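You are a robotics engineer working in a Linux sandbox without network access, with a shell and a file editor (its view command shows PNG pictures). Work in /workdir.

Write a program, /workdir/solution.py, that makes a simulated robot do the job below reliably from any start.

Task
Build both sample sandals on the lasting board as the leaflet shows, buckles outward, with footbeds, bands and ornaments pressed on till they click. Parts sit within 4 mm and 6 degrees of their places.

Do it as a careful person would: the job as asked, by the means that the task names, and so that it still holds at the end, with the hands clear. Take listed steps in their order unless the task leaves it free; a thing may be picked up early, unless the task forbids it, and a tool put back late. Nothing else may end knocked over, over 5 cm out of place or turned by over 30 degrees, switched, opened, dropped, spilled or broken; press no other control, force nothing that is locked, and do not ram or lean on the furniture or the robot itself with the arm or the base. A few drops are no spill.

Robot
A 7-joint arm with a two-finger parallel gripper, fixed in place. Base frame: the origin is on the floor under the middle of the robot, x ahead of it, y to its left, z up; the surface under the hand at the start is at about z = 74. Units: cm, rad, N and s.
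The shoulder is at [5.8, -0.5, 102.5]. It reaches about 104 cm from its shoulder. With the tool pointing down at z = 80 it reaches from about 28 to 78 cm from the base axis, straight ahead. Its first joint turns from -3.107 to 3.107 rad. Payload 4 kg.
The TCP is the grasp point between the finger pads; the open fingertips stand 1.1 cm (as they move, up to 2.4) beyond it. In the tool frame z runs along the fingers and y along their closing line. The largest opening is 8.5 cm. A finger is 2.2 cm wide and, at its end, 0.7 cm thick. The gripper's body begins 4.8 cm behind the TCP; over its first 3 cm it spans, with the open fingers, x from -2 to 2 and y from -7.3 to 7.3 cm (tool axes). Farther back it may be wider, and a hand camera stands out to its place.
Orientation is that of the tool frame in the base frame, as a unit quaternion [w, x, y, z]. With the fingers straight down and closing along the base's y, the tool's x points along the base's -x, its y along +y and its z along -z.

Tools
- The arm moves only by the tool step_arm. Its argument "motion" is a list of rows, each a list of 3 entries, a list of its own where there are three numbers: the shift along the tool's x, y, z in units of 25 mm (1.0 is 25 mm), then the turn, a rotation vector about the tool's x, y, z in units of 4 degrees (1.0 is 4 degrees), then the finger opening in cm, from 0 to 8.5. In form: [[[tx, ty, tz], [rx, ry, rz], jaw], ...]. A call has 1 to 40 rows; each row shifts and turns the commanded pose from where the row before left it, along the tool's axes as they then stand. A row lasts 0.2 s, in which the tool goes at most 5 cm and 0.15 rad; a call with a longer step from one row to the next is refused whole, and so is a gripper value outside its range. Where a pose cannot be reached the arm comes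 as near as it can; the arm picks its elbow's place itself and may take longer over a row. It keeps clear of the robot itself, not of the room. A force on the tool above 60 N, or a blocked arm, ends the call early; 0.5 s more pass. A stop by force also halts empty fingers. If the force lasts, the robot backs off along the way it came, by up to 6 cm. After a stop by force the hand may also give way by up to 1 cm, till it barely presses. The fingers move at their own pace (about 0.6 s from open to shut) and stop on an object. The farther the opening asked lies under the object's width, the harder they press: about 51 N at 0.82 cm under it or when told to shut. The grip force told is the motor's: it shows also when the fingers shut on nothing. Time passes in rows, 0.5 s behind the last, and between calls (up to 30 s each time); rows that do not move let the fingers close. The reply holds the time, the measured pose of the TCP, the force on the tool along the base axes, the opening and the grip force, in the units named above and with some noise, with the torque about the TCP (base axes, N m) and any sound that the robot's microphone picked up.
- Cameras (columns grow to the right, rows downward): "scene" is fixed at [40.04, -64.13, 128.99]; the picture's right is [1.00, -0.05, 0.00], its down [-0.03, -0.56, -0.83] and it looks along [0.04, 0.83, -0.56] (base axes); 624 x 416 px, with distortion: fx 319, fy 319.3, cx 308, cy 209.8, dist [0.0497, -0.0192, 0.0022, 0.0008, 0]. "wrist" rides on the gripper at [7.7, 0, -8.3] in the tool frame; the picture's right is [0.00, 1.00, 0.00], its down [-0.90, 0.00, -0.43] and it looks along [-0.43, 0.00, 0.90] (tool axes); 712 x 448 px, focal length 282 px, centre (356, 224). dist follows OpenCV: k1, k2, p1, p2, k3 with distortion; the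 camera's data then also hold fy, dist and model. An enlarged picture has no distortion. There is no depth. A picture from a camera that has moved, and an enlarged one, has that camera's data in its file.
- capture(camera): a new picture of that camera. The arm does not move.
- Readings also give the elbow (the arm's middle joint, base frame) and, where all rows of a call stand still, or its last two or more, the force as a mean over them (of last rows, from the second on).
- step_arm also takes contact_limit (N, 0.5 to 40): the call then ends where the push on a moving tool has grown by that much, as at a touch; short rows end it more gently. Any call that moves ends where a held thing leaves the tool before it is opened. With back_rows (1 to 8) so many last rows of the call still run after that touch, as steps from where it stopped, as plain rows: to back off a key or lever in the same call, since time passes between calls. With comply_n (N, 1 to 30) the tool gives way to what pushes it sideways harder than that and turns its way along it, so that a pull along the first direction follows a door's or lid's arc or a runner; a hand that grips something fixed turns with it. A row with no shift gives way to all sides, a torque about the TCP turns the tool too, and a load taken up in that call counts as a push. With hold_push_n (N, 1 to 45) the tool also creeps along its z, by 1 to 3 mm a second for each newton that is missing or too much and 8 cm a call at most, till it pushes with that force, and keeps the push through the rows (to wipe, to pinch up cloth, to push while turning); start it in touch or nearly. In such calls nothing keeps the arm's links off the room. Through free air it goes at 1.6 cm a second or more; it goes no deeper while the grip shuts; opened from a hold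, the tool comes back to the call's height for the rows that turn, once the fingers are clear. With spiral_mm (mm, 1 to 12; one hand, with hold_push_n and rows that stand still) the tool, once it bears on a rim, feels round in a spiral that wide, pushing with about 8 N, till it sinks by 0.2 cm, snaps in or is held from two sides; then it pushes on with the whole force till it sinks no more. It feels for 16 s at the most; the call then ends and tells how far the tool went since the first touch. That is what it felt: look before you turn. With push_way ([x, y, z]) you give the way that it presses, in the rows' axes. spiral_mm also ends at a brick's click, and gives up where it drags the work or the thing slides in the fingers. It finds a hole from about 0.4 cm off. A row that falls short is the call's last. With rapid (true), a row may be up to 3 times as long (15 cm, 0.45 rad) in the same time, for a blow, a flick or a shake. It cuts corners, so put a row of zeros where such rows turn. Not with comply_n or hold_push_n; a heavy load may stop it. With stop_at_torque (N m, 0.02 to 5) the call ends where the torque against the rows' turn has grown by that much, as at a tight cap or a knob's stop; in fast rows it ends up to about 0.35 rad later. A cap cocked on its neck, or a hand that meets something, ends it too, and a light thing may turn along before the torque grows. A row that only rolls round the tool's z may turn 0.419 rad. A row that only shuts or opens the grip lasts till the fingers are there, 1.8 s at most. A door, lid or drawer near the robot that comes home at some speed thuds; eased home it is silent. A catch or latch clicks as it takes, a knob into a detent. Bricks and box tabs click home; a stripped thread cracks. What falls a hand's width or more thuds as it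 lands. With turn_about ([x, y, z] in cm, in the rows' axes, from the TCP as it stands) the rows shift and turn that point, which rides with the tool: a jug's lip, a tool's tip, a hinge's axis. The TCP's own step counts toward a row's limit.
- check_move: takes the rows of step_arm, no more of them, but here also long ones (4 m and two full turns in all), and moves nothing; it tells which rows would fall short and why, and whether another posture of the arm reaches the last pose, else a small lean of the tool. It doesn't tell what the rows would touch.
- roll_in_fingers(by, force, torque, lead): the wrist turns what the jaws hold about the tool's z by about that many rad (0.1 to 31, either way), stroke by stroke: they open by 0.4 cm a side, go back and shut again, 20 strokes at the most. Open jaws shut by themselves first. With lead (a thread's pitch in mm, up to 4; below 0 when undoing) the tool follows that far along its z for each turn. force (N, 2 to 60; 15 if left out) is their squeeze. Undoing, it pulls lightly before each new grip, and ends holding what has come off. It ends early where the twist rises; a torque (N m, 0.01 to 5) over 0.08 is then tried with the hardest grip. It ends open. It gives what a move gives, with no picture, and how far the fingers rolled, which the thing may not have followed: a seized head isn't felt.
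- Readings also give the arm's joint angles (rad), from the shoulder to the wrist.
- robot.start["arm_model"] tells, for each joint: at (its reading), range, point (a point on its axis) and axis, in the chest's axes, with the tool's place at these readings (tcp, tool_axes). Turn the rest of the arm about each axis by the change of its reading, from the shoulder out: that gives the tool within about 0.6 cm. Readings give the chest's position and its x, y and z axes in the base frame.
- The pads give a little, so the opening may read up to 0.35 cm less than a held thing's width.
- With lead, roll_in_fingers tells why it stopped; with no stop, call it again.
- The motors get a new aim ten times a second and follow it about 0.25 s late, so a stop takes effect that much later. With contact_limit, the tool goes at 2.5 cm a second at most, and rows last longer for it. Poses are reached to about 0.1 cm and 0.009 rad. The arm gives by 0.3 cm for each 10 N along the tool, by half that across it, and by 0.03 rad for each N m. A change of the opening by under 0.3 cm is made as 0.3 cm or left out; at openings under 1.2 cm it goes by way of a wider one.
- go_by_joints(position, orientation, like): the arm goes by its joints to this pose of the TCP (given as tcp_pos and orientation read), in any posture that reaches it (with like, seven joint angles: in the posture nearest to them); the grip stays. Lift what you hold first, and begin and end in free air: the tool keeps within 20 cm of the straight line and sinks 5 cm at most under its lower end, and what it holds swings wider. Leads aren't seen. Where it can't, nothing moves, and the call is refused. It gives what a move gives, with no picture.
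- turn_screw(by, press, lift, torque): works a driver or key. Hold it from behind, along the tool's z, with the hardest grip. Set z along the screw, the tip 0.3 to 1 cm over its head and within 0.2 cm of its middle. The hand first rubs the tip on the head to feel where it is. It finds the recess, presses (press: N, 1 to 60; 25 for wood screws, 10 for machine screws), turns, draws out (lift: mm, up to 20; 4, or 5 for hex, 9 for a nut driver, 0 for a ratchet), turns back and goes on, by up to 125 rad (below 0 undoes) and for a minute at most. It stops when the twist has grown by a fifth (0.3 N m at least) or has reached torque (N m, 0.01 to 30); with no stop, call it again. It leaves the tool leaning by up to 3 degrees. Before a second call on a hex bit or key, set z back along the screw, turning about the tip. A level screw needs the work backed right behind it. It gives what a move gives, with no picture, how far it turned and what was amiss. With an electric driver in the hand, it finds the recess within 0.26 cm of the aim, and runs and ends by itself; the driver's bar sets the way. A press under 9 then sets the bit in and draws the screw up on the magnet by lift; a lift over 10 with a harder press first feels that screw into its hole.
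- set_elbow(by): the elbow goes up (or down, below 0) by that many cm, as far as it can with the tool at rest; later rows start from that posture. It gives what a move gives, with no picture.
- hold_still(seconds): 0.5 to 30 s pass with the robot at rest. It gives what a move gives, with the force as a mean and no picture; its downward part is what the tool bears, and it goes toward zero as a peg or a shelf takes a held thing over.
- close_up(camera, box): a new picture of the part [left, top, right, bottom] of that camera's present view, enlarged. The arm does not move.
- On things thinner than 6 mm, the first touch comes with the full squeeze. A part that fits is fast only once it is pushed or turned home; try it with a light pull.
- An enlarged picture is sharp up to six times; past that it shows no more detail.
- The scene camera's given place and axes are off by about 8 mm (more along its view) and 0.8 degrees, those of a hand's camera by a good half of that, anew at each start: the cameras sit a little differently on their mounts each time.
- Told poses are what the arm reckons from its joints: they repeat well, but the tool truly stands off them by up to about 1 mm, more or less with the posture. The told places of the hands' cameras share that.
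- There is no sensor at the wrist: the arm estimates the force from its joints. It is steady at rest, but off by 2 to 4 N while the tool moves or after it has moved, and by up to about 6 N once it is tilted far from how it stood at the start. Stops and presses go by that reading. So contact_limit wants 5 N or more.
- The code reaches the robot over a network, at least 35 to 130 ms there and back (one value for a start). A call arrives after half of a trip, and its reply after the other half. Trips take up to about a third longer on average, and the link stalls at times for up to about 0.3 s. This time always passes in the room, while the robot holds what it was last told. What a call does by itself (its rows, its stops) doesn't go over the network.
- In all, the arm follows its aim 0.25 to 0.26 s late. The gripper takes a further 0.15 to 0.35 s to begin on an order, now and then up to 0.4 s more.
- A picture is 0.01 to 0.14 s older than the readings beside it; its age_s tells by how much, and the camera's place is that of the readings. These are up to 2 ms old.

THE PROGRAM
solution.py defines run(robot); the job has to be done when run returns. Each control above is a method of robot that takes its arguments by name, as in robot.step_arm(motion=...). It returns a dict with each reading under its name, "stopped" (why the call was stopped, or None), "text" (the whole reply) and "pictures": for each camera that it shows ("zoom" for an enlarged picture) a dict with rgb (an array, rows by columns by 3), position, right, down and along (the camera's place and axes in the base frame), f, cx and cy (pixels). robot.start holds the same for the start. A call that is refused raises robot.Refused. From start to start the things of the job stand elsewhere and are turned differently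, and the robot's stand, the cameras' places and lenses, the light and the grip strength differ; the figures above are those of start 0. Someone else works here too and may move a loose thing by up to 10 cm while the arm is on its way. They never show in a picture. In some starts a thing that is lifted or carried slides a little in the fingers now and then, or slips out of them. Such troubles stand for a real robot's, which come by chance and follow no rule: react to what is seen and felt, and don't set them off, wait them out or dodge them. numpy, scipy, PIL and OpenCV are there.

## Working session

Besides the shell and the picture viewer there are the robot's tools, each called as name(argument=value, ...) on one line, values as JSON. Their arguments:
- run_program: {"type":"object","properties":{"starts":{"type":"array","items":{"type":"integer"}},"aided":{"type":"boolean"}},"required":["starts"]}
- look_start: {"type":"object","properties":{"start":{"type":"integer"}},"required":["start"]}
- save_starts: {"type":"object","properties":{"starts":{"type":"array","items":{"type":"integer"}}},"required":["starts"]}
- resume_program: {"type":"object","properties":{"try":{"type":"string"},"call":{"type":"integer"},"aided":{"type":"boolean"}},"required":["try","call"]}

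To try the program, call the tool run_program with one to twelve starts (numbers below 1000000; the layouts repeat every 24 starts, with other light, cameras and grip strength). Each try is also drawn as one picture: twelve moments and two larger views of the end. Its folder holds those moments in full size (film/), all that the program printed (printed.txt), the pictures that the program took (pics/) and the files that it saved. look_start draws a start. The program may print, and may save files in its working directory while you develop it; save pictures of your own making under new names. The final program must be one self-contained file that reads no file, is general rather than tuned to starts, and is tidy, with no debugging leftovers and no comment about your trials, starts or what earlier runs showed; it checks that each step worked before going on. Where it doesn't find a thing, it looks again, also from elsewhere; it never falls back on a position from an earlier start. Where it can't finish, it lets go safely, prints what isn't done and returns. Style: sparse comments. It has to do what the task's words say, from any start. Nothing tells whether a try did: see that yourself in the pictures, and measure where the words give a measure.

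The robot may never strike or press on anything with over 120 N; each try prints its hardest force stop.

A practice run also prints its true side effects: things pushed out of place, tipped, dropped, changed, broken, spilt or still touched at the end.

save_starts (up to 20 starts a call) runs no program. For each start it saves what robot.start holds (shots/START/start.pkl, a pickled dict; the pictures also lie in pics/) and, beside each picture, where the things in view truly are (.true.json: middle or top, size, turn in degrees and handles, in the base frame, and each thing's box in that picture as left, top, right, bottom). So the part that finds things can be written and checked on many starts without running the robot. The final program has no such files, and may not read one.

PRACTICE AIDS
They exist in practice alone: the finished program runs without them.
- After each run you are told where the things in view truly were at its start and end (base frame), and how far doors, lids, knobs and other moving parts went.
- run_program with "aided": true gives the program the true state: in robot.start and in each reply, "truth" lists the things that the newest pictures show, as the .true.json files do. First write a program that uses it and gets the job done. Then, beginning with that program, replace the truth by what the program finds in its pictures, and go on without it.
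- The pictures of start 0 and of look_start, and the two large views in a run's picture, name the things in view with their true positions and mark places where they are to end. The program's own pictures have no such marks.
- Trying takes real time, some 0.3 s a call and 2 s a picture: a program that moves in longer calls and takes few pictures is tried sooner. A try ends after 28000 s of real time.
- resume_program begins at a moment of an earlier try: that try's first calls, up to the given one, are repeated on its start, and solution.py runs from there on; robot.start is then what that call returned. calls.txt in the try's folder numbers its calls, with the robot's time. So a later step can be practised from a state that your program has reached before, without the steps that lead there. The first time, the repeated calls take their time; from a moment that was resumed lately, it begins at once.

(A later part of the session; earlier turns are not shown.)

```bash
cd /workdir && ls -la . src tmp && wc -l src/*.py
```

```text
.:
total 124
drwxr-xr-x  8 agent agent  4096 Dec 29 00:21 .
drwxr-xr-x 22 root  root   4096 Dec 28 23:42 ..
-rwxr-xr-x  1 agent agent   227 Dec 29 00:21 build.sh
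-rw-r--r--  1 agent agent  3219 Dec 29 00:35 dev.py
-rw-r--r--  1 agent agent  1536 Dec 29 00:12 dev_fit.py
-rw-r--r--  1 agent agent  1568 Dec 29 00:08 dev_img.py
-rw-r--r--  1 agent agent  2078 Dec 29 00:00 dev_kin.py
-rw-r--r--  1 agent agent  1937 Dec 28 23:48 lib0.py
-rw-r--r--  1 agent agent   705 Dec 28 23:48 mont.py
drwxr-xr-x  2 agent agent  4096 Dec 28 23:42 pics
drwxr-xr-x 16 agent agent  4096 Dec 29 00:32 runs
drwxr-xr-x 26 agent agent  4096 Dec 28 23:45 shots
-rw-r--r--  1 agent agent 58634 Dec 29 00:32 solution.py
drwxr-xr-x  2 agent agent  4096 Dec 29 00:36 src
drwxr-xr-x  3 agent agent  4096 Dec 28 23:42 start0
drwxr-xr-x  2 agent agent  4096 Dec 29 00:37 tmp

src:
total 96
drwxr-xr-x 2 agent agent  4096 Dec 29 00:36 .
drwxr-xr-x 8 agent agent  4096 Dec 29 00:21 ..
-rw-r--r-- 1 agent agent  1599 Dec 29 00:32 a_head.py
-rw-r--r-- 1 agent agent  4284 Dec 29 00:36 b_shapes.py
-rw-r--r-- 1 agent agent  8507 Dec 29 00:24 c_view.py
-rw-r--r-- 1 agent agent  8622 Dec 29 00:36 d_parts.py
-rw-r--r-- 1 agent agent  3985 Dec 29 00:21 e_arm.py
-rw-r--r-- 1 agent agent  7547 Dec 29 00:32 f_room.py
-rw-r--r-- 1 agent agent  4598 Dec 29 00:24 g_eyes.py
-rw-r--r-- 1 agent agent  8421 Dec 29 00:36 h_find.py
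-rw-r--r-- 1 agent agent 10236 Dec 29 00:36 i_bench.py
-rw-r--r-- 1 agent agent  4936 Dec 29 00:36 j_plan.py

tmp:
total 14544
drwxr-xr-x 2 agent agent    4096 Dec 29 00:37 .
drwxr-xr-x 8 agent agent    4096 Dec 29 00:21 ..
-rw-r--r-- 1 agent agent     216 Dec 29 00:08 E0.npy
-rw-r--r-- 1 agent agent     176 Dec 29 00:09 E1.npy
-rw-r--r-- 1 agent agent     176 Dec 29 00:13 E2.npy
-rw-r--r-- 1 agent agent 1543200 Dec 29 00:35 a.png
-rw-r--r-- 1 agent agent 2656315 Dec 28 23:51 b.png
-rw-r--r-- 1 agent agent    2079 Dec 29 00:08 cal1.py
-rw-r--r-- 1 agent agent    2828 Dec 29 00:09 cal2.py
-rw-r--r-- 1 agent agent     746 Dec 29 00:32 dbg.py
-rw-r--r-- 1 agent agent    1156 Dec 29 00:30 f1.py
-rw-r--r-- 1 agent agent     134 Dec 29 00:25 fake.py
-rw-r--r-- 1 agent agent     978 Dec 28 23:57 h.py
-rw-r--r-- 1 agent agent    1278 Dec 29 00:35 i1.py
-rw-r--r-- 1 agent agent     561 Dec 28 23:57 k.py
-rw-r--r-- 1 agent agent     831 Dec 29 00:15 leaf.py
-rw-r--r-- 1 agent agent     692 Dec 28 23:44 m.py
-rw-r--r-- 1 agent agent 3481340 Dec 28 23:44 m0.png
-rw-r--r-- 1 agent agent 3443948 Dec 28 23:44 m1.png
-rw-r--r-- 1 agent agent 3652330 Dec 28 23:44 m2.png
-rw-r--r-- 1 agent agent    1715 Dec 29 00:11 outl.py
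-rw-r--r-- 1 agent agent    1152 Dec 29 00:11 outline.npy
-rw-r--r-- 1 agent agent    1217 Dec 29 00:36 p1.py
-rw-r--r-- 1 agent agent     803 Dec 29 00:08 r1.py
-rw-r--r-- 1 agent agent     364 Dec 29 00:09 r2.py
-rw-r--r-- 1 agent agent     882 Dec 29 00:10 r3.py
-rw-r--r-- 1 agent agent    6596 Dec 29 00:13 shapefit.py
-rw-r--r-- 1 agent agent     718 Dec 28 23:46 t.py
-rw-r--r-- 1 agent agent     876 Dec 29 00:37 why.py
-rw-r--r-- 1 agent agent     874 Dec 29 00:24 x1.py
-rw-r--r-- 1 agent agent     349 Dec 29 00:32 x2.py
   71 src/a_head.py
   98 src/b_shapes.py
  173 src/c_view.py
  183 src/d_parts.py
   85 src/e_arm.py
  155 src/f_room.py
   85 src/g_eyes.py
  158 src/h_find.py
  198 src/i_bench.py
  100 src/j_plan.py
 1306 total
```

```bash
cd /workdir && cat src/a_head.py src/b_shapes.py src/c_view.py
```

```text
"""Builds the two sample sandals on the lasting board. Units: cm, rad, N."""
import contextlib
import functools
import itertools

import cv2
import numpy as np
from scipy.optimize import least_squares
from scipy.sparse.csgraph import dijkstra
from scipy.spatial import KDTree
from scipy.spatial.transform import Rotation

X, Y, Z = np.eye(3)
TABLE = 74.0


def turn(axis, angle):
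    vectors = np.multiply.outer(angle, axis)
    return Rotation.from_rotvec(vectors.reshape(-1, 3)).as_matrix().reshape(np.shape(angle) + (3, 3))


def pose(R=np.eye(3), p=(0, 0, 0)):
    T = np.zeros(np.broadcast_shapes(np.shape(R)[:-2], np.shape(p)[:-1]) + (4, 4))
    T[..., :3, :3], T[..., :3, 3], T[..., 3, 3] = R, p, 1
    return T


def shift(x=0.0, y=0.0, z=0.0):
    return pose(p=(x, y, z))


def planar(x, y, yaw, z=TABLE):
    return pose(turn(Z, yaw), (x, y, z))


def twist(v):
    return pose(Rotation.from_rotvec(v[3:]).as_matrix(), v[:3])


def untwist(T):
    return np.r_[T[:3, 3], Rotation.from_matrix(T[:3, :3]).as_rotvec()]


def inv(T):
    R = np.swapaxes(T[..., :3, :3], -1, -2)
    return pose(R, -(R @ T[..., :3, 3:])[..., 0])


def apply(T, points):
    return points @ T[:3, :3].T + T[:3, 3]


def unit(v):
    return v / (np.linalg.norm(v, axis=-1, keepdims=True) + 1e-12)


def heading(v):
    return np.arctan2(v[1], v[0])


def apart(A, B):
    v = untwist(inv(A) @ B)
    return np.linalg.norm(v[:3]), np.linalg.norm(v[3:])


def grid(*axes):
    return np.stack(np.meshgrid(*axes, indexing='ij'), -1).reshape(-1, len(axes))


class Trouble(Exception):
    """A step did not work."""


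# ---------------------------------------------------------------- shapes

class Shape:
    """Edge samples and solids of a thing, in its own frame."""

    def __init__(self):
        self.points = self.tangents = self.faces_a = self.faces_b = np.zeros((0, 3))
        self.smooth = np.zeros(0, bool)
        self.marks = np.zeros(0, bool)
        self.solids = []
        self.hulls = []

    def add_edges(self, points, tangents, face_a, face_b, smooth=False, mark=False):
        def more(old, new):
            return np.concatenate([old, np.broadcast_to(new, (len(points),) + old.shape[1:])])
        self.points, self.tangents = more(self.points, points), more(self.tangents, tangents)
        self.faces_a, self.faces_b = more(self.faces_a, face_a), more(self.faces_b, face_b)
        self.smooth, self.marks = more(self.smooth, smooth), more(self.marks, mark)

    def add_mark(self, outline, z, step):
        """A drawn line, or the rim of a hole, on a top face."""
        points, tangents = resample(outline, step)
        self.add_edges(points + z * Z, tangents, Z, Z, mark=True)

    def add_prism(self, outline, low, high, step, frame=np.eye(4), mark=False):
        R = frame[:3, :3]
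        points, tangents = resample(outline, step)
        outward = np.cross(tangents, Z)
        for z, face in ((low, -Z), (high, Z)):
            self.add_edges(apply(frame, points + z * Z), tangents @ R.T, R @ face, outward @ R.T, mark=mark)
        corners = np.c_[outline, np.zeros(len(outline))]
        after = np.cross(unit(np.roll(corners, -1, 0) - corners), Z)
        before = np.roll(after, 1, 0)
        bend = np.cross(before, after)[:, 2]
        keep = bend > 1e-3
        count = int(np.ceil((high - low) / step))
        for z in low + (np.arange(count) + 0.5) * (high - low) / count:
            self.add_edges(apply(frame, corners[keep] + z * Z), R @ Z, before[keep] @ R.T, after[keep] @ R.T,
                           smooth=bend[keep] < 0.9, mark=mark)
        origin = outline.min(0) - 0.1
        raster = np.zeros(tuple(np.ceil((outline.max(0) + 0.1 - origin) * 50).astype(int)[::-1]), np.uint8)
        cv2.fillPoly(raster, [np.round((outline - origin) * 50 - 0.5).astype(np.int32)], 1)
        self.solids.append((inv(frame), origin, cv2.erode(raster, np.ones((3, 3))), low, high))
        self.hulls.append([apply(frame, corners + z * Z) for z in (low, high)])

    def contains(self, points):
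        inside = np.zeros(points.shape[:-1], bool)
        for frame, origin, raster, low, high in self.solids:
            q = apply(frame, points)
            cell = np.clip(((q[..., :2] - origin) * 50).astype(int), 0, np.array(raster.shape[::-1]) - 1)
            inside |= (raster[cell[..., 1], cell[..., 0]] > 0) & (q[..., 2] > low + 0.02) & (q[..., 2] < high - 0.02)
        return inside


def resample(outline, step):
    ring = np.c_[np.vstack([outline, outline[:1]]), np.zeros(len(outline) + 1)]
    run = np.r_[0, np.cumsum(np.linalg.norm(np.diff(ring, axis=0), axis=1))]
    count = max(8, int(run[-1] / step))
    at = (np.arange(count) + 0.5) * run[-1] / count
    side = np.searchsorted(run, at) - 1
    tangents = unit(ring[side + 1] - ring[side])
    return ring[side] + tangents * (at - run[side])[:, None], tangents


def circle(radius, x=0.0, y=0.0, count=32):
    angle = np.arange(count) * 2 * np.pi / count
    return np.c_[x + radius * np.cos(angle), y + radius * np.sin(angle)]


def rectangle(length, width, x=0.0, y=0.0):
    return np.array([[-1, -1], [1, -1], [1, 1], [-1, 1]]) * [length / 2, width / 2] + [x, y]


def grown(outline, by):
    along = unit(np.roll(outline, -1, 0) - np.roll(outline, 1, 0))
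    return outline + by * np.c_[along[:, 1], -along[:, 0]]


def sided(outline, side):
    return outline if side > 0 else outline[::-1] * [1, -1]


def hull_of(points):
    return cv2.convexHull(points[:, :2].astype(np.float32))[:, 0].astype(float)


def drawn(outlines, shape):
    image = np.zeros(shape, np.uint8)
    for outline in outlines:
        cv2.fillPoly(image, [(outline * 16 + 0.5).astype(np.int32)], 1, shift=4)
    return image


def swollen(mask, radius):
    size = 2 * int(round(radius)) + 1
    return cv2.dilate(mask.astype(np.uint8), cv2.getStructuringElement(cv2.MORPH_ELLIPSE, (size, size))) > 0


# ---------------------------------------------------------------- seeing

def fingertip(gap):
    """How far the fingertips stand beyond the TCP."""
    return np.sqrt(5.7 ** 2 - (gap / 2 - 0.54) ** 2) - 3.23


def hand_boxes(gap):
    """Middles and half sizes of fingers, links and palm, in the tool frame."""
    tip, boxes = fingertip(gap), [[0, 0, -8.5, 2.0, 7.3, 3.7]]
    for side in (-1, 1):
        boxes += [[0, side * (gap / 2 + 0.37), tip - 0.7, 1.1, 0.37, 0.7],
                  [0, side * (gap / 2 + 0.67), tip - 2.7, 1.1, 0.67, 1.3],
                  [0, side * (gap / 2 + 1.5), tip - 5.6, 2.0, 1.6, 1.7]]
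    return np.array(boxes)


def behind_hand(eye, points, gap):
    rays = points - eye + 1e-9
    hidden = np.zeros(points.shape[:-1], bool)
    for box in hand_boxes(gap):
        a, b = ((box[:3] + s * (box[3:] + 0.15) - eye) / rays for s in (-1, 1))
        enter, leave = np.minimum(a, b).max(-1), np.maximum(a, b).min(-1)
        hidden |= (enter < leave) & (leave > 0) & (enter < 1)
    return hidden


def told_camera(picture):
    u, _, vt = np.linalg.svd(np.column_stack([picture['right'], picture['down'], picture['along']]))
    return pose(u @ vt, picture['position'])


class View:
    """A picture of the wrist camera."""

    def __init__(self, picture, tool, correction, gap):
        self.told, self.tool, self.gap = told_camera(picture), tool, gap
        self.camera = self.told @ correction
        self.f, self.centre = picture['f'], np.array([picture['cx'], picture['cy']], float)
        self.rgb = cv2.GaussianBlur(np.asarray(picture['rgb'], np.float32), (0, 0), 0.7)
        self.size = np.array(self.rgb.shape[1::-1])

    def project(self, points, camera=None):
        camera = self.camera if camera is None else camera
        q = (points - camera[:3, 3]) @ camera[:3, :3]
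        return self.f * q[..., :2] / np.maximum(q[..., 2:], 0.1) + self.centre

    def sample(self, pixels, image=None):
        at = (pixels - 0.5).astype(np.float32)
        return cv2.remap(self.rgb if image is None else image, at[..., 0], at[..., 1], cv2.INTER_LINEAR,
                         borderMode=cv2.BORDER_REPLICATE)

    def shows(self, points):
        """Which points are in the picture and not behind the hand."""
        pixels = self.project(points)
        to_tool = inv(self.tool)
        return (((pixels > 4) & (pixels < self.size - 4)).all(-1)
                & ~behind_hand(apply(to_tool, self.camera[:3, 3]), apply(to_tool, points), self.gap))

    def visible_edges(self, shape, T, others=()):
        eye = apply(inv(T), self.camera[:3, 3]) - shape.points
        front_a, front_b = (shape.faces_a * eye).sum(1) > 0, (shape.faces_b * eye).sum(1) > 0
        index = np.flatnonzero(np.where(shape.smooth, front_a != front_b, front_a | front_b))
        points = apply(T, shape.points[index])
        shown = self.shows(points)
        index, points = index[shown], points[shown]
        rays = points[:, None] + unit(self.camera[:3, 3] - points)[:, None] * np.arange(0.1, 8, 0.12)[:, None]
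        hidden = np.zeros(len(index), bool)
        for solid, place in [(shape, T), *others]:
            hidden |= solid.contains(apply(inv(place), rays)).any(1)
        return index[~hidden]


class Edges:
    """What a view shows across each visible edge sample of a shape near the pose T."""

    def __init__(self, view, shape, T, reach, others=()):
        self.view, self.index = view, view.visible_edges(shape, T, others)
        if len(self.index) < 12:
            raise Trouble('too little of the thing is in view')
        self.points, self.marks = shape.points[self.index], shape.marks[self.index]
        world = apply(T, self.points)
        self.pixels = view.project(world)
        along = unit(view.project(world + 0.01 * shape.tangents[self.index] @ T[:3, :3].T) - self.pixels)
        self.normals = np.c_[along[:, 1], -along[:, 0]]
        self.scale = view.f / np.linalg.norm(world.mean(0) - view.camera[:3, 3])
        half = int(np.ceil(reach * self.scale)) + 4
        self.offsets = np.arange(-half, half + 0.1, 0.5)
        line = self.pixels[:, None] + self.offsets[:, None] * self.normals[:, None]
        colour = sum(view.sample(line + s * along[:, None]) for s in (-1.5, 0, 1.5)) / 3
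        self.slope = np.linalg.norm(np.gradient(colour, 0.5, axis=1), axis=2)
        light = cv2.blur(colour.mean(2), (9, 1)) + 30
        self.strength = self.slope / light
        s = self.strength
        self.peaks = np.zeros(s.shape, bool)
        self.peaks[:, 1:-1] = ((self.slope[:, 1:-1] >= self.slope[:, :-2]) & (self.slope[:, 1:-1] > self.slope[:, 2:])
                               & (s[:, 1:-1] > 0.035) & (self.slope[:, 1:-1] > 2.5))

    def moved(self, T, camera=None):
        """How far each sample lies across its edge at another pose, in pixels."""
        return ((self.view.project(apply(T, self.points), camera) - self.pixels) * self.normals).sum(1)

    def scores(self, moves, blur):
        """Support by the picture for each row of moves."""
        ridge = np.where(self.peaks, self.strength / (self.strength + 0.06), 0).astype(np.float32)
        ridge = cv2.dilate(ridge, np.ones((1, 2 * int(blur * self.scale) + 1)))
        ridge = cv2.GaussianBlur(ridge, (0, 1), max(1.5, blur * self.scale), sigmaY=0.01)
        column = np.clip(np.round(2 * (moves - self.offsets[0])).astype(np.int32), 0, len(self.offsets) - 1)
        return ridge[np.arange(len(ridge)), column].sum(-1)

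    def found(self, expected, spread):
        """The likeliest edge on each line, and its weight."""
        weight = self.strength / (self.strength + 0.15) * self.peaks
        weight = weight * np.exp(-0.5 * ((self.offsets - expected[:, None]) / spread) ** 2)
        row, j = np.arange(len(weight)), np.clip(weight.argmax(1), 1, len(self.offsets) - 2)
        a, b, c = (self.slope[row, j + k] for k in (-1, 0, 1))
        fine = np.clip((a - c) / (2 * (a - 2 * b + c) - 1e-6), -1, 1)
        return self.offsets[j] + 0.5 * fine, weight[row, j]


def derivative(function, count):
    zero = function(np.zeros(count))
    return np.column_stack([(function(step) - zero) * 1e4 for step in np.eye(count) * 1e-4])


def fit(views, shape, guess, spread, frame=np.eye(4), others=(), search=True):
    """The pose that best matches the edges in the views, and the share of edges that were found.

    spread: how far the guess may be off along and about the axes of frame (given in the shape's axes).
    """
    spread, back = np.asarray(spread, float), inv(frame)
    lever = np.linalg.norm(apply(back, shape.points), axis=1).max()
    size = spread * [1, 1, 1, lever, lever, lever]
    free = np.argsort(-size)[:3]

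    def at(v):
        return guess @ frame @ twist(v) @ back

    def slopes(edges, v):
        return derivative(lambda d: edges.moved(at(v + d)), 6)

    v = np.zeros(6)
    for share in (1.0, 0.25) if search else ():
        seen = [Edges(view, shape, at(v), share * size[free].sum(), others) for view in views]
        step = max(share * size.max() / 8, 0.03)
        trials = np.zeros((1, 6)) + grid(*(np.linspace(-1, 1, 2 * int(np.ceil(share * size[k] / step)) + 1)
                                           * share * spread[k] for k in free)) @ np.eye(6)[free]
        score = sum(e.scores(trials.astype(np.float32) @ slopes(e, v).T.astype(np.float32), step) for e in seen)
        v = v + trials[np.argmax(score * (1 - 0.03 * (((v + trials) / spread) ** 2).sum(1)))]
    for reach in (0.12, 0.05):
        seen = [Edges(view, shape, at(v), 3 * reach, others) for view in views]
        for _ in range(5):
            H, g = np.diag(4 / spread ** 2), -4 * v / spread ** 2
            for e in seen:
                J, now = slopes(e, v), e.moved(at(v))
                target, weight = e.found(now, max(1.2, 0.6 * reach * e.scale))
                weight = weight / (1 + (target - now) ** 2) * 0.3
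                H, g = H + J.T @ (J * weight[:, None]), g + J.T @ (weight * (target - now))
            v = v + np.linalg.solve(H, g)
    return at(v), support(views, shape, at(v), others)


def support(views, shape, T, others=(), marks=None):
    hits = []
    for view in views:
        e = Edges(view, shape, T, 0.1, others)
        target, weight = e.found(np.zeros(len(e.index)), 1.5)
        hit = (np.abs(target) < max(1.2, 0.04 * e.scale)) & (weight > 0.03)
        hits.append(hit if marks is None else hit[e.marks == marks])
    hits = np.concatenate(hits)
    return hits.sum() / max(len(hits), 6)
```

```bash
cd /workdir && cat src/d_parts.py src/e_arm.py src/f_room.py
```

```text
# ---------------------------------------------------------------- the parts
# Board and soles: x towards the heel, y towards the right sandal. Bands: x along the sole, z from the feet up.

SOLE = np.array([
    (-10.99, -0.52), (-10.74, -1.41), (-10.49, -2), (-10.26, -2.36), (-9.98, -2.7), (-9.45, -3.1),
    (-8.51, -3.51), (-7.76, -3.69), (-4.51, -3.69), (-3.71, -3.6), (-1.95, -3.26), (-0.04, -2.76),
    (0.96, -2.61), (4.92, -2.62), (7.18, -2.8), (7.78, -2.79), (8.43, -2.69), (9.03, -2.54), (9.53, -2.37),
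    (9.92, -2.14), (10.21, -1.89), (10.62, -1.36), (10.87, -0.72), (11, -0.18), (10.98, 0.22), (10.81, 0.86),
    (10.61, 1.37), (10.32, 1.76), (9.98, 2.07), (9.54, 2.34), (8.49, 2.68), (7.69, 2.81), (3.38, 2.92),
    (1.42, 3.05), (0.06, 3.21), (-0.98, 3.41), (-2.18, 3.58), (-3.94, 3.75), (-4.68, 3.78), (-5.62, 3.73),
    (-6.17, 3.65), (-7.67, 3.33), (-8.52, 3.01), (-9.51, 2.44), (-9.82, 2.22), (-10.2, 1.85), (-10.65, 1.21),
    (-10.97, 0.37)])
LEFT, RIGHT = -1, 1
BOARD_TOP, RECESS, SANDAL_Y = 2.0, 0.3, 5.2
THICKNESS = {'outsole': 0.7, 'midsole': 1.0, 'footbed': 1.0}
PEGS, PEG_TOP = (-5.0, 7.8), 2.2
SLOT_DEPTH, WALL, STUD = 0.6, 0.3, 0.55
# Place on the right footbed (x, y), half width, height and breadth.
BANDS = {'toe band': (-6.62, -0.18, 2.89, 3.3, 2.0),
         'buckle band': (-2.78, 0.18, 2.735, 4.29, 2.0),
         'instep band': (1.2, 0.2, 2.2, 5.29, 2.2)}
ORNAMENTS = {'concho': 'instep band', 'flower': 'toe band'}
LEAFLET_WIDTH, LEAFLET_SIDE = 42.0, np.array([(0, 0), (-15.5, 26.5), (-16.5, 26.5), (-19.3, 0)])
ARCH_AXES = pose(np.array([[0, 0, 1], [1, 0, 0], [0, 1, 0]]))


def leaflet_shape():
    shape = Shape()
    run, rise = LEAFLET_SIDE[1]
    length = np.hypot(run, rise)
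    shape.add_prism(rectangle(length, LEAFLET_WIDTH, -length / 2), -0.3, 0, 0.7, pose(turn(Y, np.arctan2(rise, -run))))
    return shape


def recesses():
    return [sided(grown(SOLE, 0.17) + [0, SANDAL_Y], side) for side in (LEFT, RIGHT)]


def board_shape():
    corner = circle(1.0, count=24)
    corner = np.vstack([corner, corner[:1]])
    shape = Shape()
    shape.add_prism(np.vstack([corner[6 * k:6 * k + 7] + np.multiply(signs, (11.4, 9.42)) for k, signs
                               in enumerate([(1, 1), (-1, 1), (-1, -1), (1, -1)])]), 0, BOARD_TOP, 0.5)
    for outline in recesses():
        shape.add_mark(outline, BOARD_TOP, 0.5)
    return shape


def sole_shape(kind, side):
    shape = Shape()
    shape.add_prism(sided(SOLE, side), 0, THICKNESS[kind] - 0.08, 0.35)
    if kind == 'outsole':
        for x in PEGS:
            shape.add_prism(circle(0.35, x, count=12), THICKNESS[kind], PEG_TOP, 0.25, mark=True)
    if kind == 'midsole':
        for x in PEGS:
            shape.add_mark(circle(0.455, x), THICKNESS[kind] - 0.12, 0.2)
    if kind == 'footbed':
        for x, y, half, _, breadth in BANDS.values():
            for leg in (-half, half):
                shape.add_mark(rectangle(breadth + 0.17, 0.47, x, side * y + leg), THICKNESS[kind] - 0.03, 0.2)
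    return shape


def band_shape(kind):
    _, _, half, height, breadth = BANDS[kind]
    angle = np.linspace(0, np.pi, 41)
    radius = (np.abs(np.cos(angle)) ** 2.8 + np.sin(angle) ** 2.8) ** (-1 / 2.8)
    arch = np.c_[half * radius * np.cos(angle), SLOT_DEPTH + (height - SLOT_DEPTH) * radius * np.sin(angle)]
    arch = np.vstack([(half, 0), arch, (-half, 0)])
    along = unit(np.gradient(arch, axis=0))
    out = np.c_[along[:, 1], -along[:, 0]] * WALL / 2
    shape = Shape()
    shape.add_prism(np.vstack([arch + out, (arch - out)[::-1]]), -breadth / 2, breadth / 2, 0.2, ARCH_AXES)
    if kind == 'buckle band':
        frame = pose(turn(X, np.radians(-52)), (0, 2.26, 3.61))
        shape.add_prism(rectangle(1.8, 2.1), -0.06, 0.14, 0.2, frame, mark=True)
    else:
        shape.add_prism(circle(0.225, count=12), 0, STUD - 0.05, 0.15, shift(z=height + WALL / 2), mark=True)
    return shape


def ornament_shape(kind):
    shape = Shape()
    if kind == 'concho':
        shape.add_prism(circle(1.2), 0, 0.65, 0.12)
    else:
        angle = np.arange(96) * 2 * np.pi / 96
        shape.add_prism(circle(1.0, count=96) * (1.058 + 0.294 * np.abs(np.cos(4 * angle)))[:, None], 0, 0.7, 0.12)
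        shape.add_mark(circle(0.5), 0.82, 0.12)
    return shape


def lying(kind, up):
    """A band on one of its rims, with its middle over the origin."""
    _, _, _, height, breadth = BANDS[kind]
    return shift(z=breadth / 2) @ pose(turn(Y, -up * np.pi / 2)) @ shift(z=-height / 2)


def finger_grasps(x, z, lean, yaw, y, width):
    """Tool poses in a part's frame, with the camera on either side.

    The fingers close along y, their tips are centred on (x, z), and the hand leans from z towards x.
    """
    for flip in (0, np.pi):
        R = turn(Z, yaw) @ turn(Y, lean) @ pointing_down(flip)
        yield pose(R, np.array([x, y, z]) - fingertip(width - 0.2) * R[:, 2]), width


def pinch_point(lean):
    """Where the middle of the fingertips lies from their lowest corner, when that bears near a given spot."""
    return -np.clip(2 * lean, -0.7, 0.7) * np.cos(lean), 1.1 * abs(np.sin(lean))


def sole_grasps(kind, side):
    points = resample(sided(SOLE, side), 0.1)[0]
    for x, lean in itertools.product((2.6, 4.6, -5.4, 7.4), np.radians(range(-56, 57, 7))):
        near = points[np.abs(points[:, 0] - x) < 0.8]
        lines = [np.polyfit(near[near[:, 1] * s > 0, 0] - x, near[near[:, 1] * s > 0, 1], 1) for s in (-1, 1)]
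        slope, y = np.mean(lines, 0)
        dx, dz = pinch_point(lean)
        for grasp, width in finger_grasps(x + dx, 0.14 + dz, lean, slope, y, lines[1][1] - lines[0][1]):
            yield grasp, width, 0.08 * abs(x - 1) + lean ** 2


def band_grasps(kind):
    _, _, half, _, breadth = BANDS[kind]
    for lean in np.radians(range(-146, 147, 4)):
        if abs(lean) > 1.1 and round(np.degrees(lean)) % 12 not in (2, 10):
            continue
        dx, dz = pinch_point(lean)
        z = SLOT_DEPTH + 0.25 + dz if abs(lean) < 1.1 else 1.45
        spots = [dx] * int(abs(lean) < 0.9) + [np.sign(lean) * (0.16 - breadth / 2 + 1.1 * abs(np.cos(lean)))] * int(abs(lean) > 0.45)
        for x in spots:
            for grasp, width in finger_grasps(x, z, lean, 0, 0, 2 * half + WALL):
                yield grasp, width, 0.4 * abs(x - dx) * (abs(lean) < 1.1)


def ornament_grasps(kind):
    for yaw, lean in itertools.product(np.radians(range(0, 360, 45 if kind == 'flower' else 15)),
                                       np.radians(range(0, 57, 7))):
        dx, dz = pinch_point(lean)
        for grasp, width in finger_grasps(0, 0.14 + dz, lean, yaw, 0, 2.7 if kind == 'flower' else 2.4):
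            yield shift(*turn(Z, yaw) @ X * dx) @ grasp, width, lean ** 2


class Part:
    """A part of one sandal: its shape, how it rests and is held, where it is, and where it belongs on its base."""

    def __init__(self, kind, side, base):
        self.kind, self.side, self.base = kind, side, base
        self.name = f"{'left' if side == LEFT else 'right'} {kind}"
        self.pose, self.done = None, False
        self.rests, turns = [np.eye(4)], 1
        if kind in THICKNESS:
            self.shape, grasps = sole_shape(kind, side), sole_grasps(kind, side)
            self.seat = shift(z=THICKNESS[base.kind]) if base else shift(0, side * SANDAL_Y, BOARD_TOP - RECESS)
        elif kind in BANDS:
            self.shape, grasps = band_shape(kind), band_grasps(kind)
            x, y = BANDS[kind][:2]
            self.seat = planar(x, side * y, np.pi * (side == LEFT), THICKNESS['footbed'] - SLOT_DEPTH)
            turns = 1 if kind == 'buckle band' else 2
            self.rests += [lying(kind, 1), lying(kind, -1)][:3 - turns]
        else:
            self.shape, grasps = ornament_shape(kind), ornament_grasps(kind)
            self.seat = shift(z=BANDS[base.kind][3] + WALL / 2)
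            turns = 8 if kind == 'flower' else 24
        self.symmetries = pose(turn(Z, np.arange(turns) * 2 * np.pi / turns))
        self.grasps, self.widths, self.costs = map(np.array, zip(*grasps))
        self.points = np.vstack([ring for hull in self.shape.hulls for ring in hull])


def make_parts():
    """All parts, in the order in which the leaflet puts them on."""
    parts = {}
    order = [('outsole', None), ('midsole', 'outsole'), ('footbed', 'midsole'), ('instep band', 'footbed'),
             ('buckle band', 'footbed'), ('toe band', 'footbed'), *ORNAMENTS.items()]
    for (kind, base), side in itertools.product(order, (LEFT, RIGHT)):
        parts[kind, side] = Part(kind, side, parts.get((base, side)))
    return list(parts.values())


# ---------------------------------------------------------------- the arm

SHOULDER = np.array([6.0, 0.0, 102.48])
UPPER, FORE, HAND = 42.08, 31.44, 30.95
HALF_TURN = np.diag([-1.0, -1.0, 1.0])
OPEN = 8.5


def pointing_down(yaw, pitch=0.0):
    """Tool axes with the camera's side towards yaw and the fingers leaning that way by pitch."""
    return turn(Z, yaw) @ np.diag([1.0, -1.0, -1.0]) @ turn(Y, pitch)


def joints_for(T):
    """Joint angles with the elbow up, and how far they keep from their limits (below 0: out of reach)."""
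    R = T[..., :3, :3]
    d = T[..., :3, 3] - HAND * R[..., 2] - SHOULDER
    q1 = np.arctan2(d[..., 1], d[..., 0])
    q4 = np.arccos(np.clip(((d ** 2).sum(-1) - UPPER ** 2 - FORE ** 2) / (2 * UPPER * FORE), -1, 1))
    q2 = (np.arctan2(np.hypot(d[..., 0], d[..., 1]), d[..., 2])
          - np.arctan2(FORE * np.sin(q4), UPPER + FORE * np.cos(q4)))
    M = np.swapaxes(turn(Z, q1) @ turn(Y, q2 + q4), -1, -2) @ R @ HALF_TURN
    sign = np.where(np.abs(np.arctan2(M[..., 1, 2], M[..., 0, 2])) < 2.3, 1, -1)
    q5 = -np.arctan2(sign * M[..., 1, 2], sign * M[..., 0, 2])
    q6 = sign * np.arccos(np.clip(M[..., 2, 2], -1, 1))
    q7 = -np.arctan2(sign * M[..., 2, 1], -sign * M[..., 2, 0])
    slack = np.min([q4 - 0.3, 2.4 - q4, 1.95 - np.abs(q6), np.abs(q6) - 0.12, 2.85 - np.abs(q7), 2.8 - np.abs(q1)], 0)
    return np.stack([q1, q2, 0 * q1, q4, q5, q6, q7], -1), slack


def links(q):
    """Elbow, wrist and tool pose at the joint angles q."""
    R = turn(Z, q[..., 0]) @ turn(Y, q[..., 1])
    elbow = SHOULDER + UPPER * R[..., 2]
    R = R @ turn(Z, -q[..., 2]) @ turn(Y, q[..., 3])
    wrist = elbow + FORE * R[..., 2]
    R = R @ turn(Z, -q[..., 4]) @ turn(Y, q[..., 5]) @ turn(Z, -q[..., 6]) @ HALF_TURN
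    return elbow, wrist, pose(R, wrist + HAND * R[..., 2])


def tool_pose(reply):
    return pose(Rotation.from_quat(np.roll(reply['orientation'], -1)).as_matrix(), reply['tcp_pos'])


class Arm:
    """The robot's controls, with the latest readings and the pose last asked for."""

    def __init__(self, robot):
        self.robot, self.jaw, self.clicks = robot, OPEN, 0
        self.note(robot.start, tool_pose(robot.start))

    def note(self, reply, aim):
        self.tool, self.joints = tool_pose(reply), np.array(reply['joint angles'])
        self.force, self.gap = np.array(reply['contact_force']), reply['finger_gap']
        self.stopped = reply['stopped']
        self.aim = self.tool if self.stopped else aim
        self.clicks += 'click' in reply['text']
        return self.stopped

    def glide(self, target=None, jaw=None, step=2.0, rest=0, **options):
        """Goes straight to target in rows of at most step; returns why it stopped early, if it did."""
        target = self.aim if target is None else target
        self.jaw = self.jaw if jaw is None else jaw
        whole = untwist(inv(self.aim) @ target)
        count = int(np.clip(np.ceil(max(np.linalg.norm(whole[:3]) / step, np.linalg.norm(whole[3:]) / 0.08)),
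                            1, 40 - rest))
        poses = [twist(whole * k / count) for k in range(count + 1)]
        moves = [untwist(inv(a) @ b) for a, b in zip(poses, poses[1:])] + [np.zeros(6)] * rest
        rows = [[(v[:3] / 2.5).tolist(), (np.degrees(v[3:]) / 4).tolist(), float(self.jaw)] for v in moves]
        return self.note(self.robot.step_arm(motion=rows, **options), target)

    def grip(self, jaw):
        return self.glide(jaw=float(np.clip(jaw, 0, OPEN)), rest=2)

    def swing(self, joints):
        target = links(joints)[2]
        orientation = np.roll(Rotation.from_matrix(target[:3, :3]).as_quat(), 1)
        try:
            reply = self.robot.go_by_joints(position=target[:3, 3].tolist(), orientation=orientation.tolist(),
                                            like=joints.tolist())
        except self.robot.Refused as refusal:
            raise Trouble(f'the arm refused a move: {refusal}') from None
        return self.note(reply, target)


# ---------------------------------------------------------------- keeping clear

CELL, EXTENT = 0.2, 125.0
MAST = np.array([-5.0, 16.0])


def box_points(box, step):
    middle, half = box[:3], box[3:]
    points = grid(*(np.linspace(-1, 1, int(np.ceil(2 * h / step)) + 1) for h in half))
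    return middle + points[(np.abs(points) == 1).sum(1) >= 2] * half


@functools.lru_cache(None)
def hand_points(gap):
    """Points over the hand in the tool frame, and how far each keeps above things."""
    boxes = hand_boxes(gap)
    fingers = np.vstack([box_points(box, 0.75) for box in boxes[[1, 2, 4, 5]]])
    housings = np.array([[8.3, 0, -9.7, 1.7, 1.3, 1.8], [-2.8, 0, -11, 2.8, 1.9, 2.5], [3.9, 0, -15.8, 3.9, 4.7, 1.8]])
    body = [box_points(box, 1.6) for box in [*boxes[[0, 3, 6]], *housings]]
    body = np.vstack(body + [np.c_[circle(4.0, count=12), np.full(12, z)] for z in (-10, -14, -18)])
    return np.vstack([fingers, body]), np.r_[np.full(len(fingers), 0.03), np.full(len(body), 0.5)]


def cells(points):
    return np.clip(((points[..., :2] + EXTENT) / CELL).astype(np.int32), 0, int(2 * EXTENT / CELL) - 1)


class Room:
    """What stands about: heights over the table, the leaflet, the scene camera and the robot's mast."""

    def __init__(self, camera, leaflet=None, level=TABLE):
        self.camera, self.leaflet = camera, leaflet
        self.heights = np.full((int(2 * EXTENT / CELL),) * 2, level, np.float32)

    def add(self, shape, T, margin=0.25):
        for low, high in shape.hulls:
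            low, high = apply(T, low), apply(T, high)
            upright = abs(unit(high[0] - low[0])[2]) > 0.99
            self.fill(low[:, :2] if upright else hull_of(np.vstack([low, high])), max(*low[:, 2], *high[:, 2]), margin)

    def fill(self, outline, top, margin):
        corners = (outline + EXTENT) / CELL - 0.5
        low = np.maximum(corners.min(0) - margin / CELL - 1, 0).astype(int)
        high = (corners.max(0) + margin / CELL + 3).astype(int)
        patch = self.heights[low[1]:high[1], low[0]:high[0]]
        patch[swollen(drawn([corners - low], patch.shape), margin / CELL) & (patch < top)] = top

    def height(self, points):
        at = cells(points)
        return self.heights[at[..., 1], at[..., 0]]

    def to_leaflet(self, points):
        """Distance from the leaflet, or a little less."""
        if self.leaflet is None:
            return np.full(points.shape[:-1], 99.0)
        q = apply(inv(self.leaflet), points)
        along = unit(np.diff(LEAFLET_SIDE, axis=0))
        out = np.c_[along[:, 1], -along[:, 0]]
        across = (q[..., ::2] @ out.T - (LEAFLET_SIDE[:-1] * out).sum(1)).max(-1)
        return np.hypot(np.maximum(across, 0), np.maximum(np.abs(q[..., 1]) - LEAFLET_WIDTH / 2, 0))

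    def to_tall_things(self, points):
        return np.min([self.to_leaflet(points), np.linalg.norm(points - self.camera, axis=-1) - 4,
                       np.linalg.norm(points[..., :2] - MAST, axis=-1) - 4], 0)

    def arm_clearance(self, joints):
        elbow, wrist, tool = links(joints)
        palm = tool[..., :3, 3] - 12 * tool[..., :3, 2]
        clearance = np.inf
        for a, b, radius in ((SHOULDER + 0 * elbow, elbow, 5.0), (elbow, wrist, 4.6), (wrist, palm, 4.2)):
            axis = a[..., None, :] + np.linspace(0, 1, 18)[:, None] * (b - a)[..., None, :]
            clearance = np.minimum(clearance, self.to_tall_things(axis).min(-1) - radius)
        return np.minimum(clearance, (axis[..., 2] - self.height(axis)).min(-1) - 8)

    def hand_clearance(self, tools, gap, load=None):
        """Height to spare over things, and distance from the leaflet and the camera."""
        points, keep = hand_points(round(gap, 1))
        if load is not None:
            points, keep = np.vstack([points, load]), np.r_[keep, np.zeros(len(load))]
        over, beside = np.zeros((2, len(tools)))
        for k in range(0, len(tools), 500):
            world = points @ np.swapaxes(tools[k:k + 500, :3, :3], 1, 2) + tools[k:k + 500, None, :3, 3]
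            over[k:k + 500] = (world[..., 2] - self.height(world) - keep).min(1)
            beside[k:k + 500] = self.to_tall_things(world).min(1)
        return over, beside

    def allows(self, tools, gap, load=None, over=0.0):
        """Which of the tool poses the arm reaches without touching anything."""
        joints, slack = joints_for(tools)
        good = slack > 0
        if good.any():
            good[good] = self.arm_clearance(joints[good]) > 1.0
        if good.any():
            above, beside = self.hand_clearance(tools[good], gap, load)
            good[good] = (above > over) & (beside > 1.0)
        return good

    def passable(self, start, goal, gap, load):
        """Whether the joints can go evenly from start to goal with room to spare."""
        count = int(np.abs(goal - start).max() / 0.04 + np.abs(goal - start)[:4].max() / 0.015) + 3
        joints = np.linspace(start, goal, count)
        tools = links(joints)[2]
        moved = np.abs(joints - start).max(1), np.abs(joints - goal).max(1)
        ease = np.clip(np.minimum(*moved) / 0.15, 0, 1)
        for free, wanted in zip((self.arm_clearance(joints), *self.hand_clearance(tools, gap, load)), (1.8, 1.5, 1.8)):
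            ends = np.where(moved[0] < moved[1], free[0], free[-1]) - 0.15
            if (free < np.minimum(ends, wanted) * (1 - ease) + wanted * ease).any():
                return False
        return True

    def route(self, start, goal, gap, load=None):
        """Postures to pass through on the way to goal."""
        def above(joints):
            tool = links(joints)[2]
            inward = unit((SHOULDER - tool[:3, 3]) * [1, 1, 0])
            for up, back in [(5, 0), (5, 4), (11, 0), (11, 8), (20, 0), (20, 12), (34, 5), (34, 18)]:
                raised, slack = joints_for(shift(*(up * Z + back * inward)) @ tool)
                if slack > -0.1:
                    yield raised
            for lift in (0.12, 0.3, 0.55):
                yield joints - lift * np.eye(7)[1]

        stops = [start, goal, *above(start), *above(goal)]
        for stop in stops[2:]:
            stops += [np.r_[stop[:6], end[6]] for end in (start, goal) if abs(end[6] - stop[6]) > 0.5]
        places = links(np.array(stops))[2][:, :3, 3]
        costs = (12 + np.linalg.norm(places[:, None] - places, axis=2)
                 + 4 * np.abs(np.array(stops)[:, None] - stops).max(2))
        checked = set()
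        while True:
            before = dijkstra(costs, indices=0, return_predecessors=True)[1]
            if before[1] < 0:
                raise Trouble('there is no free way for the arm')
            path = [1]
            while path[0] != 0:
                path.insert(0, before[path[0]])
            for leg in zip(path, path[1:]):
                if leg not in checked and not self.passable(stops[leg[0]], stops[leg[1]], gap, load):
                    costs[leg] = np.inf
                    break
                checked.add(leg)
            else:
                return [hop for a, b in zip(path, path[1:]) for hop in hops(stops[a], stops[b])]


def hops(start, goal):
    """Splits a move of the joints into pieces in which the tool keeps near a straight line."""
    places = links(np.linspace(start, goal, 11))[2][:, :3, 3]
    bulge = np.linalg.norm(places - np.linspace(places[0], places[-1], 11), axis=1).max()
    if bulge < 9 and places[:, 2].min() > places[[0, -1], 2].min() - 2.5:
        return [goal]
    middle = (start + goal) / 2
    return hops(start, middle) + hops(middle, goal)
```

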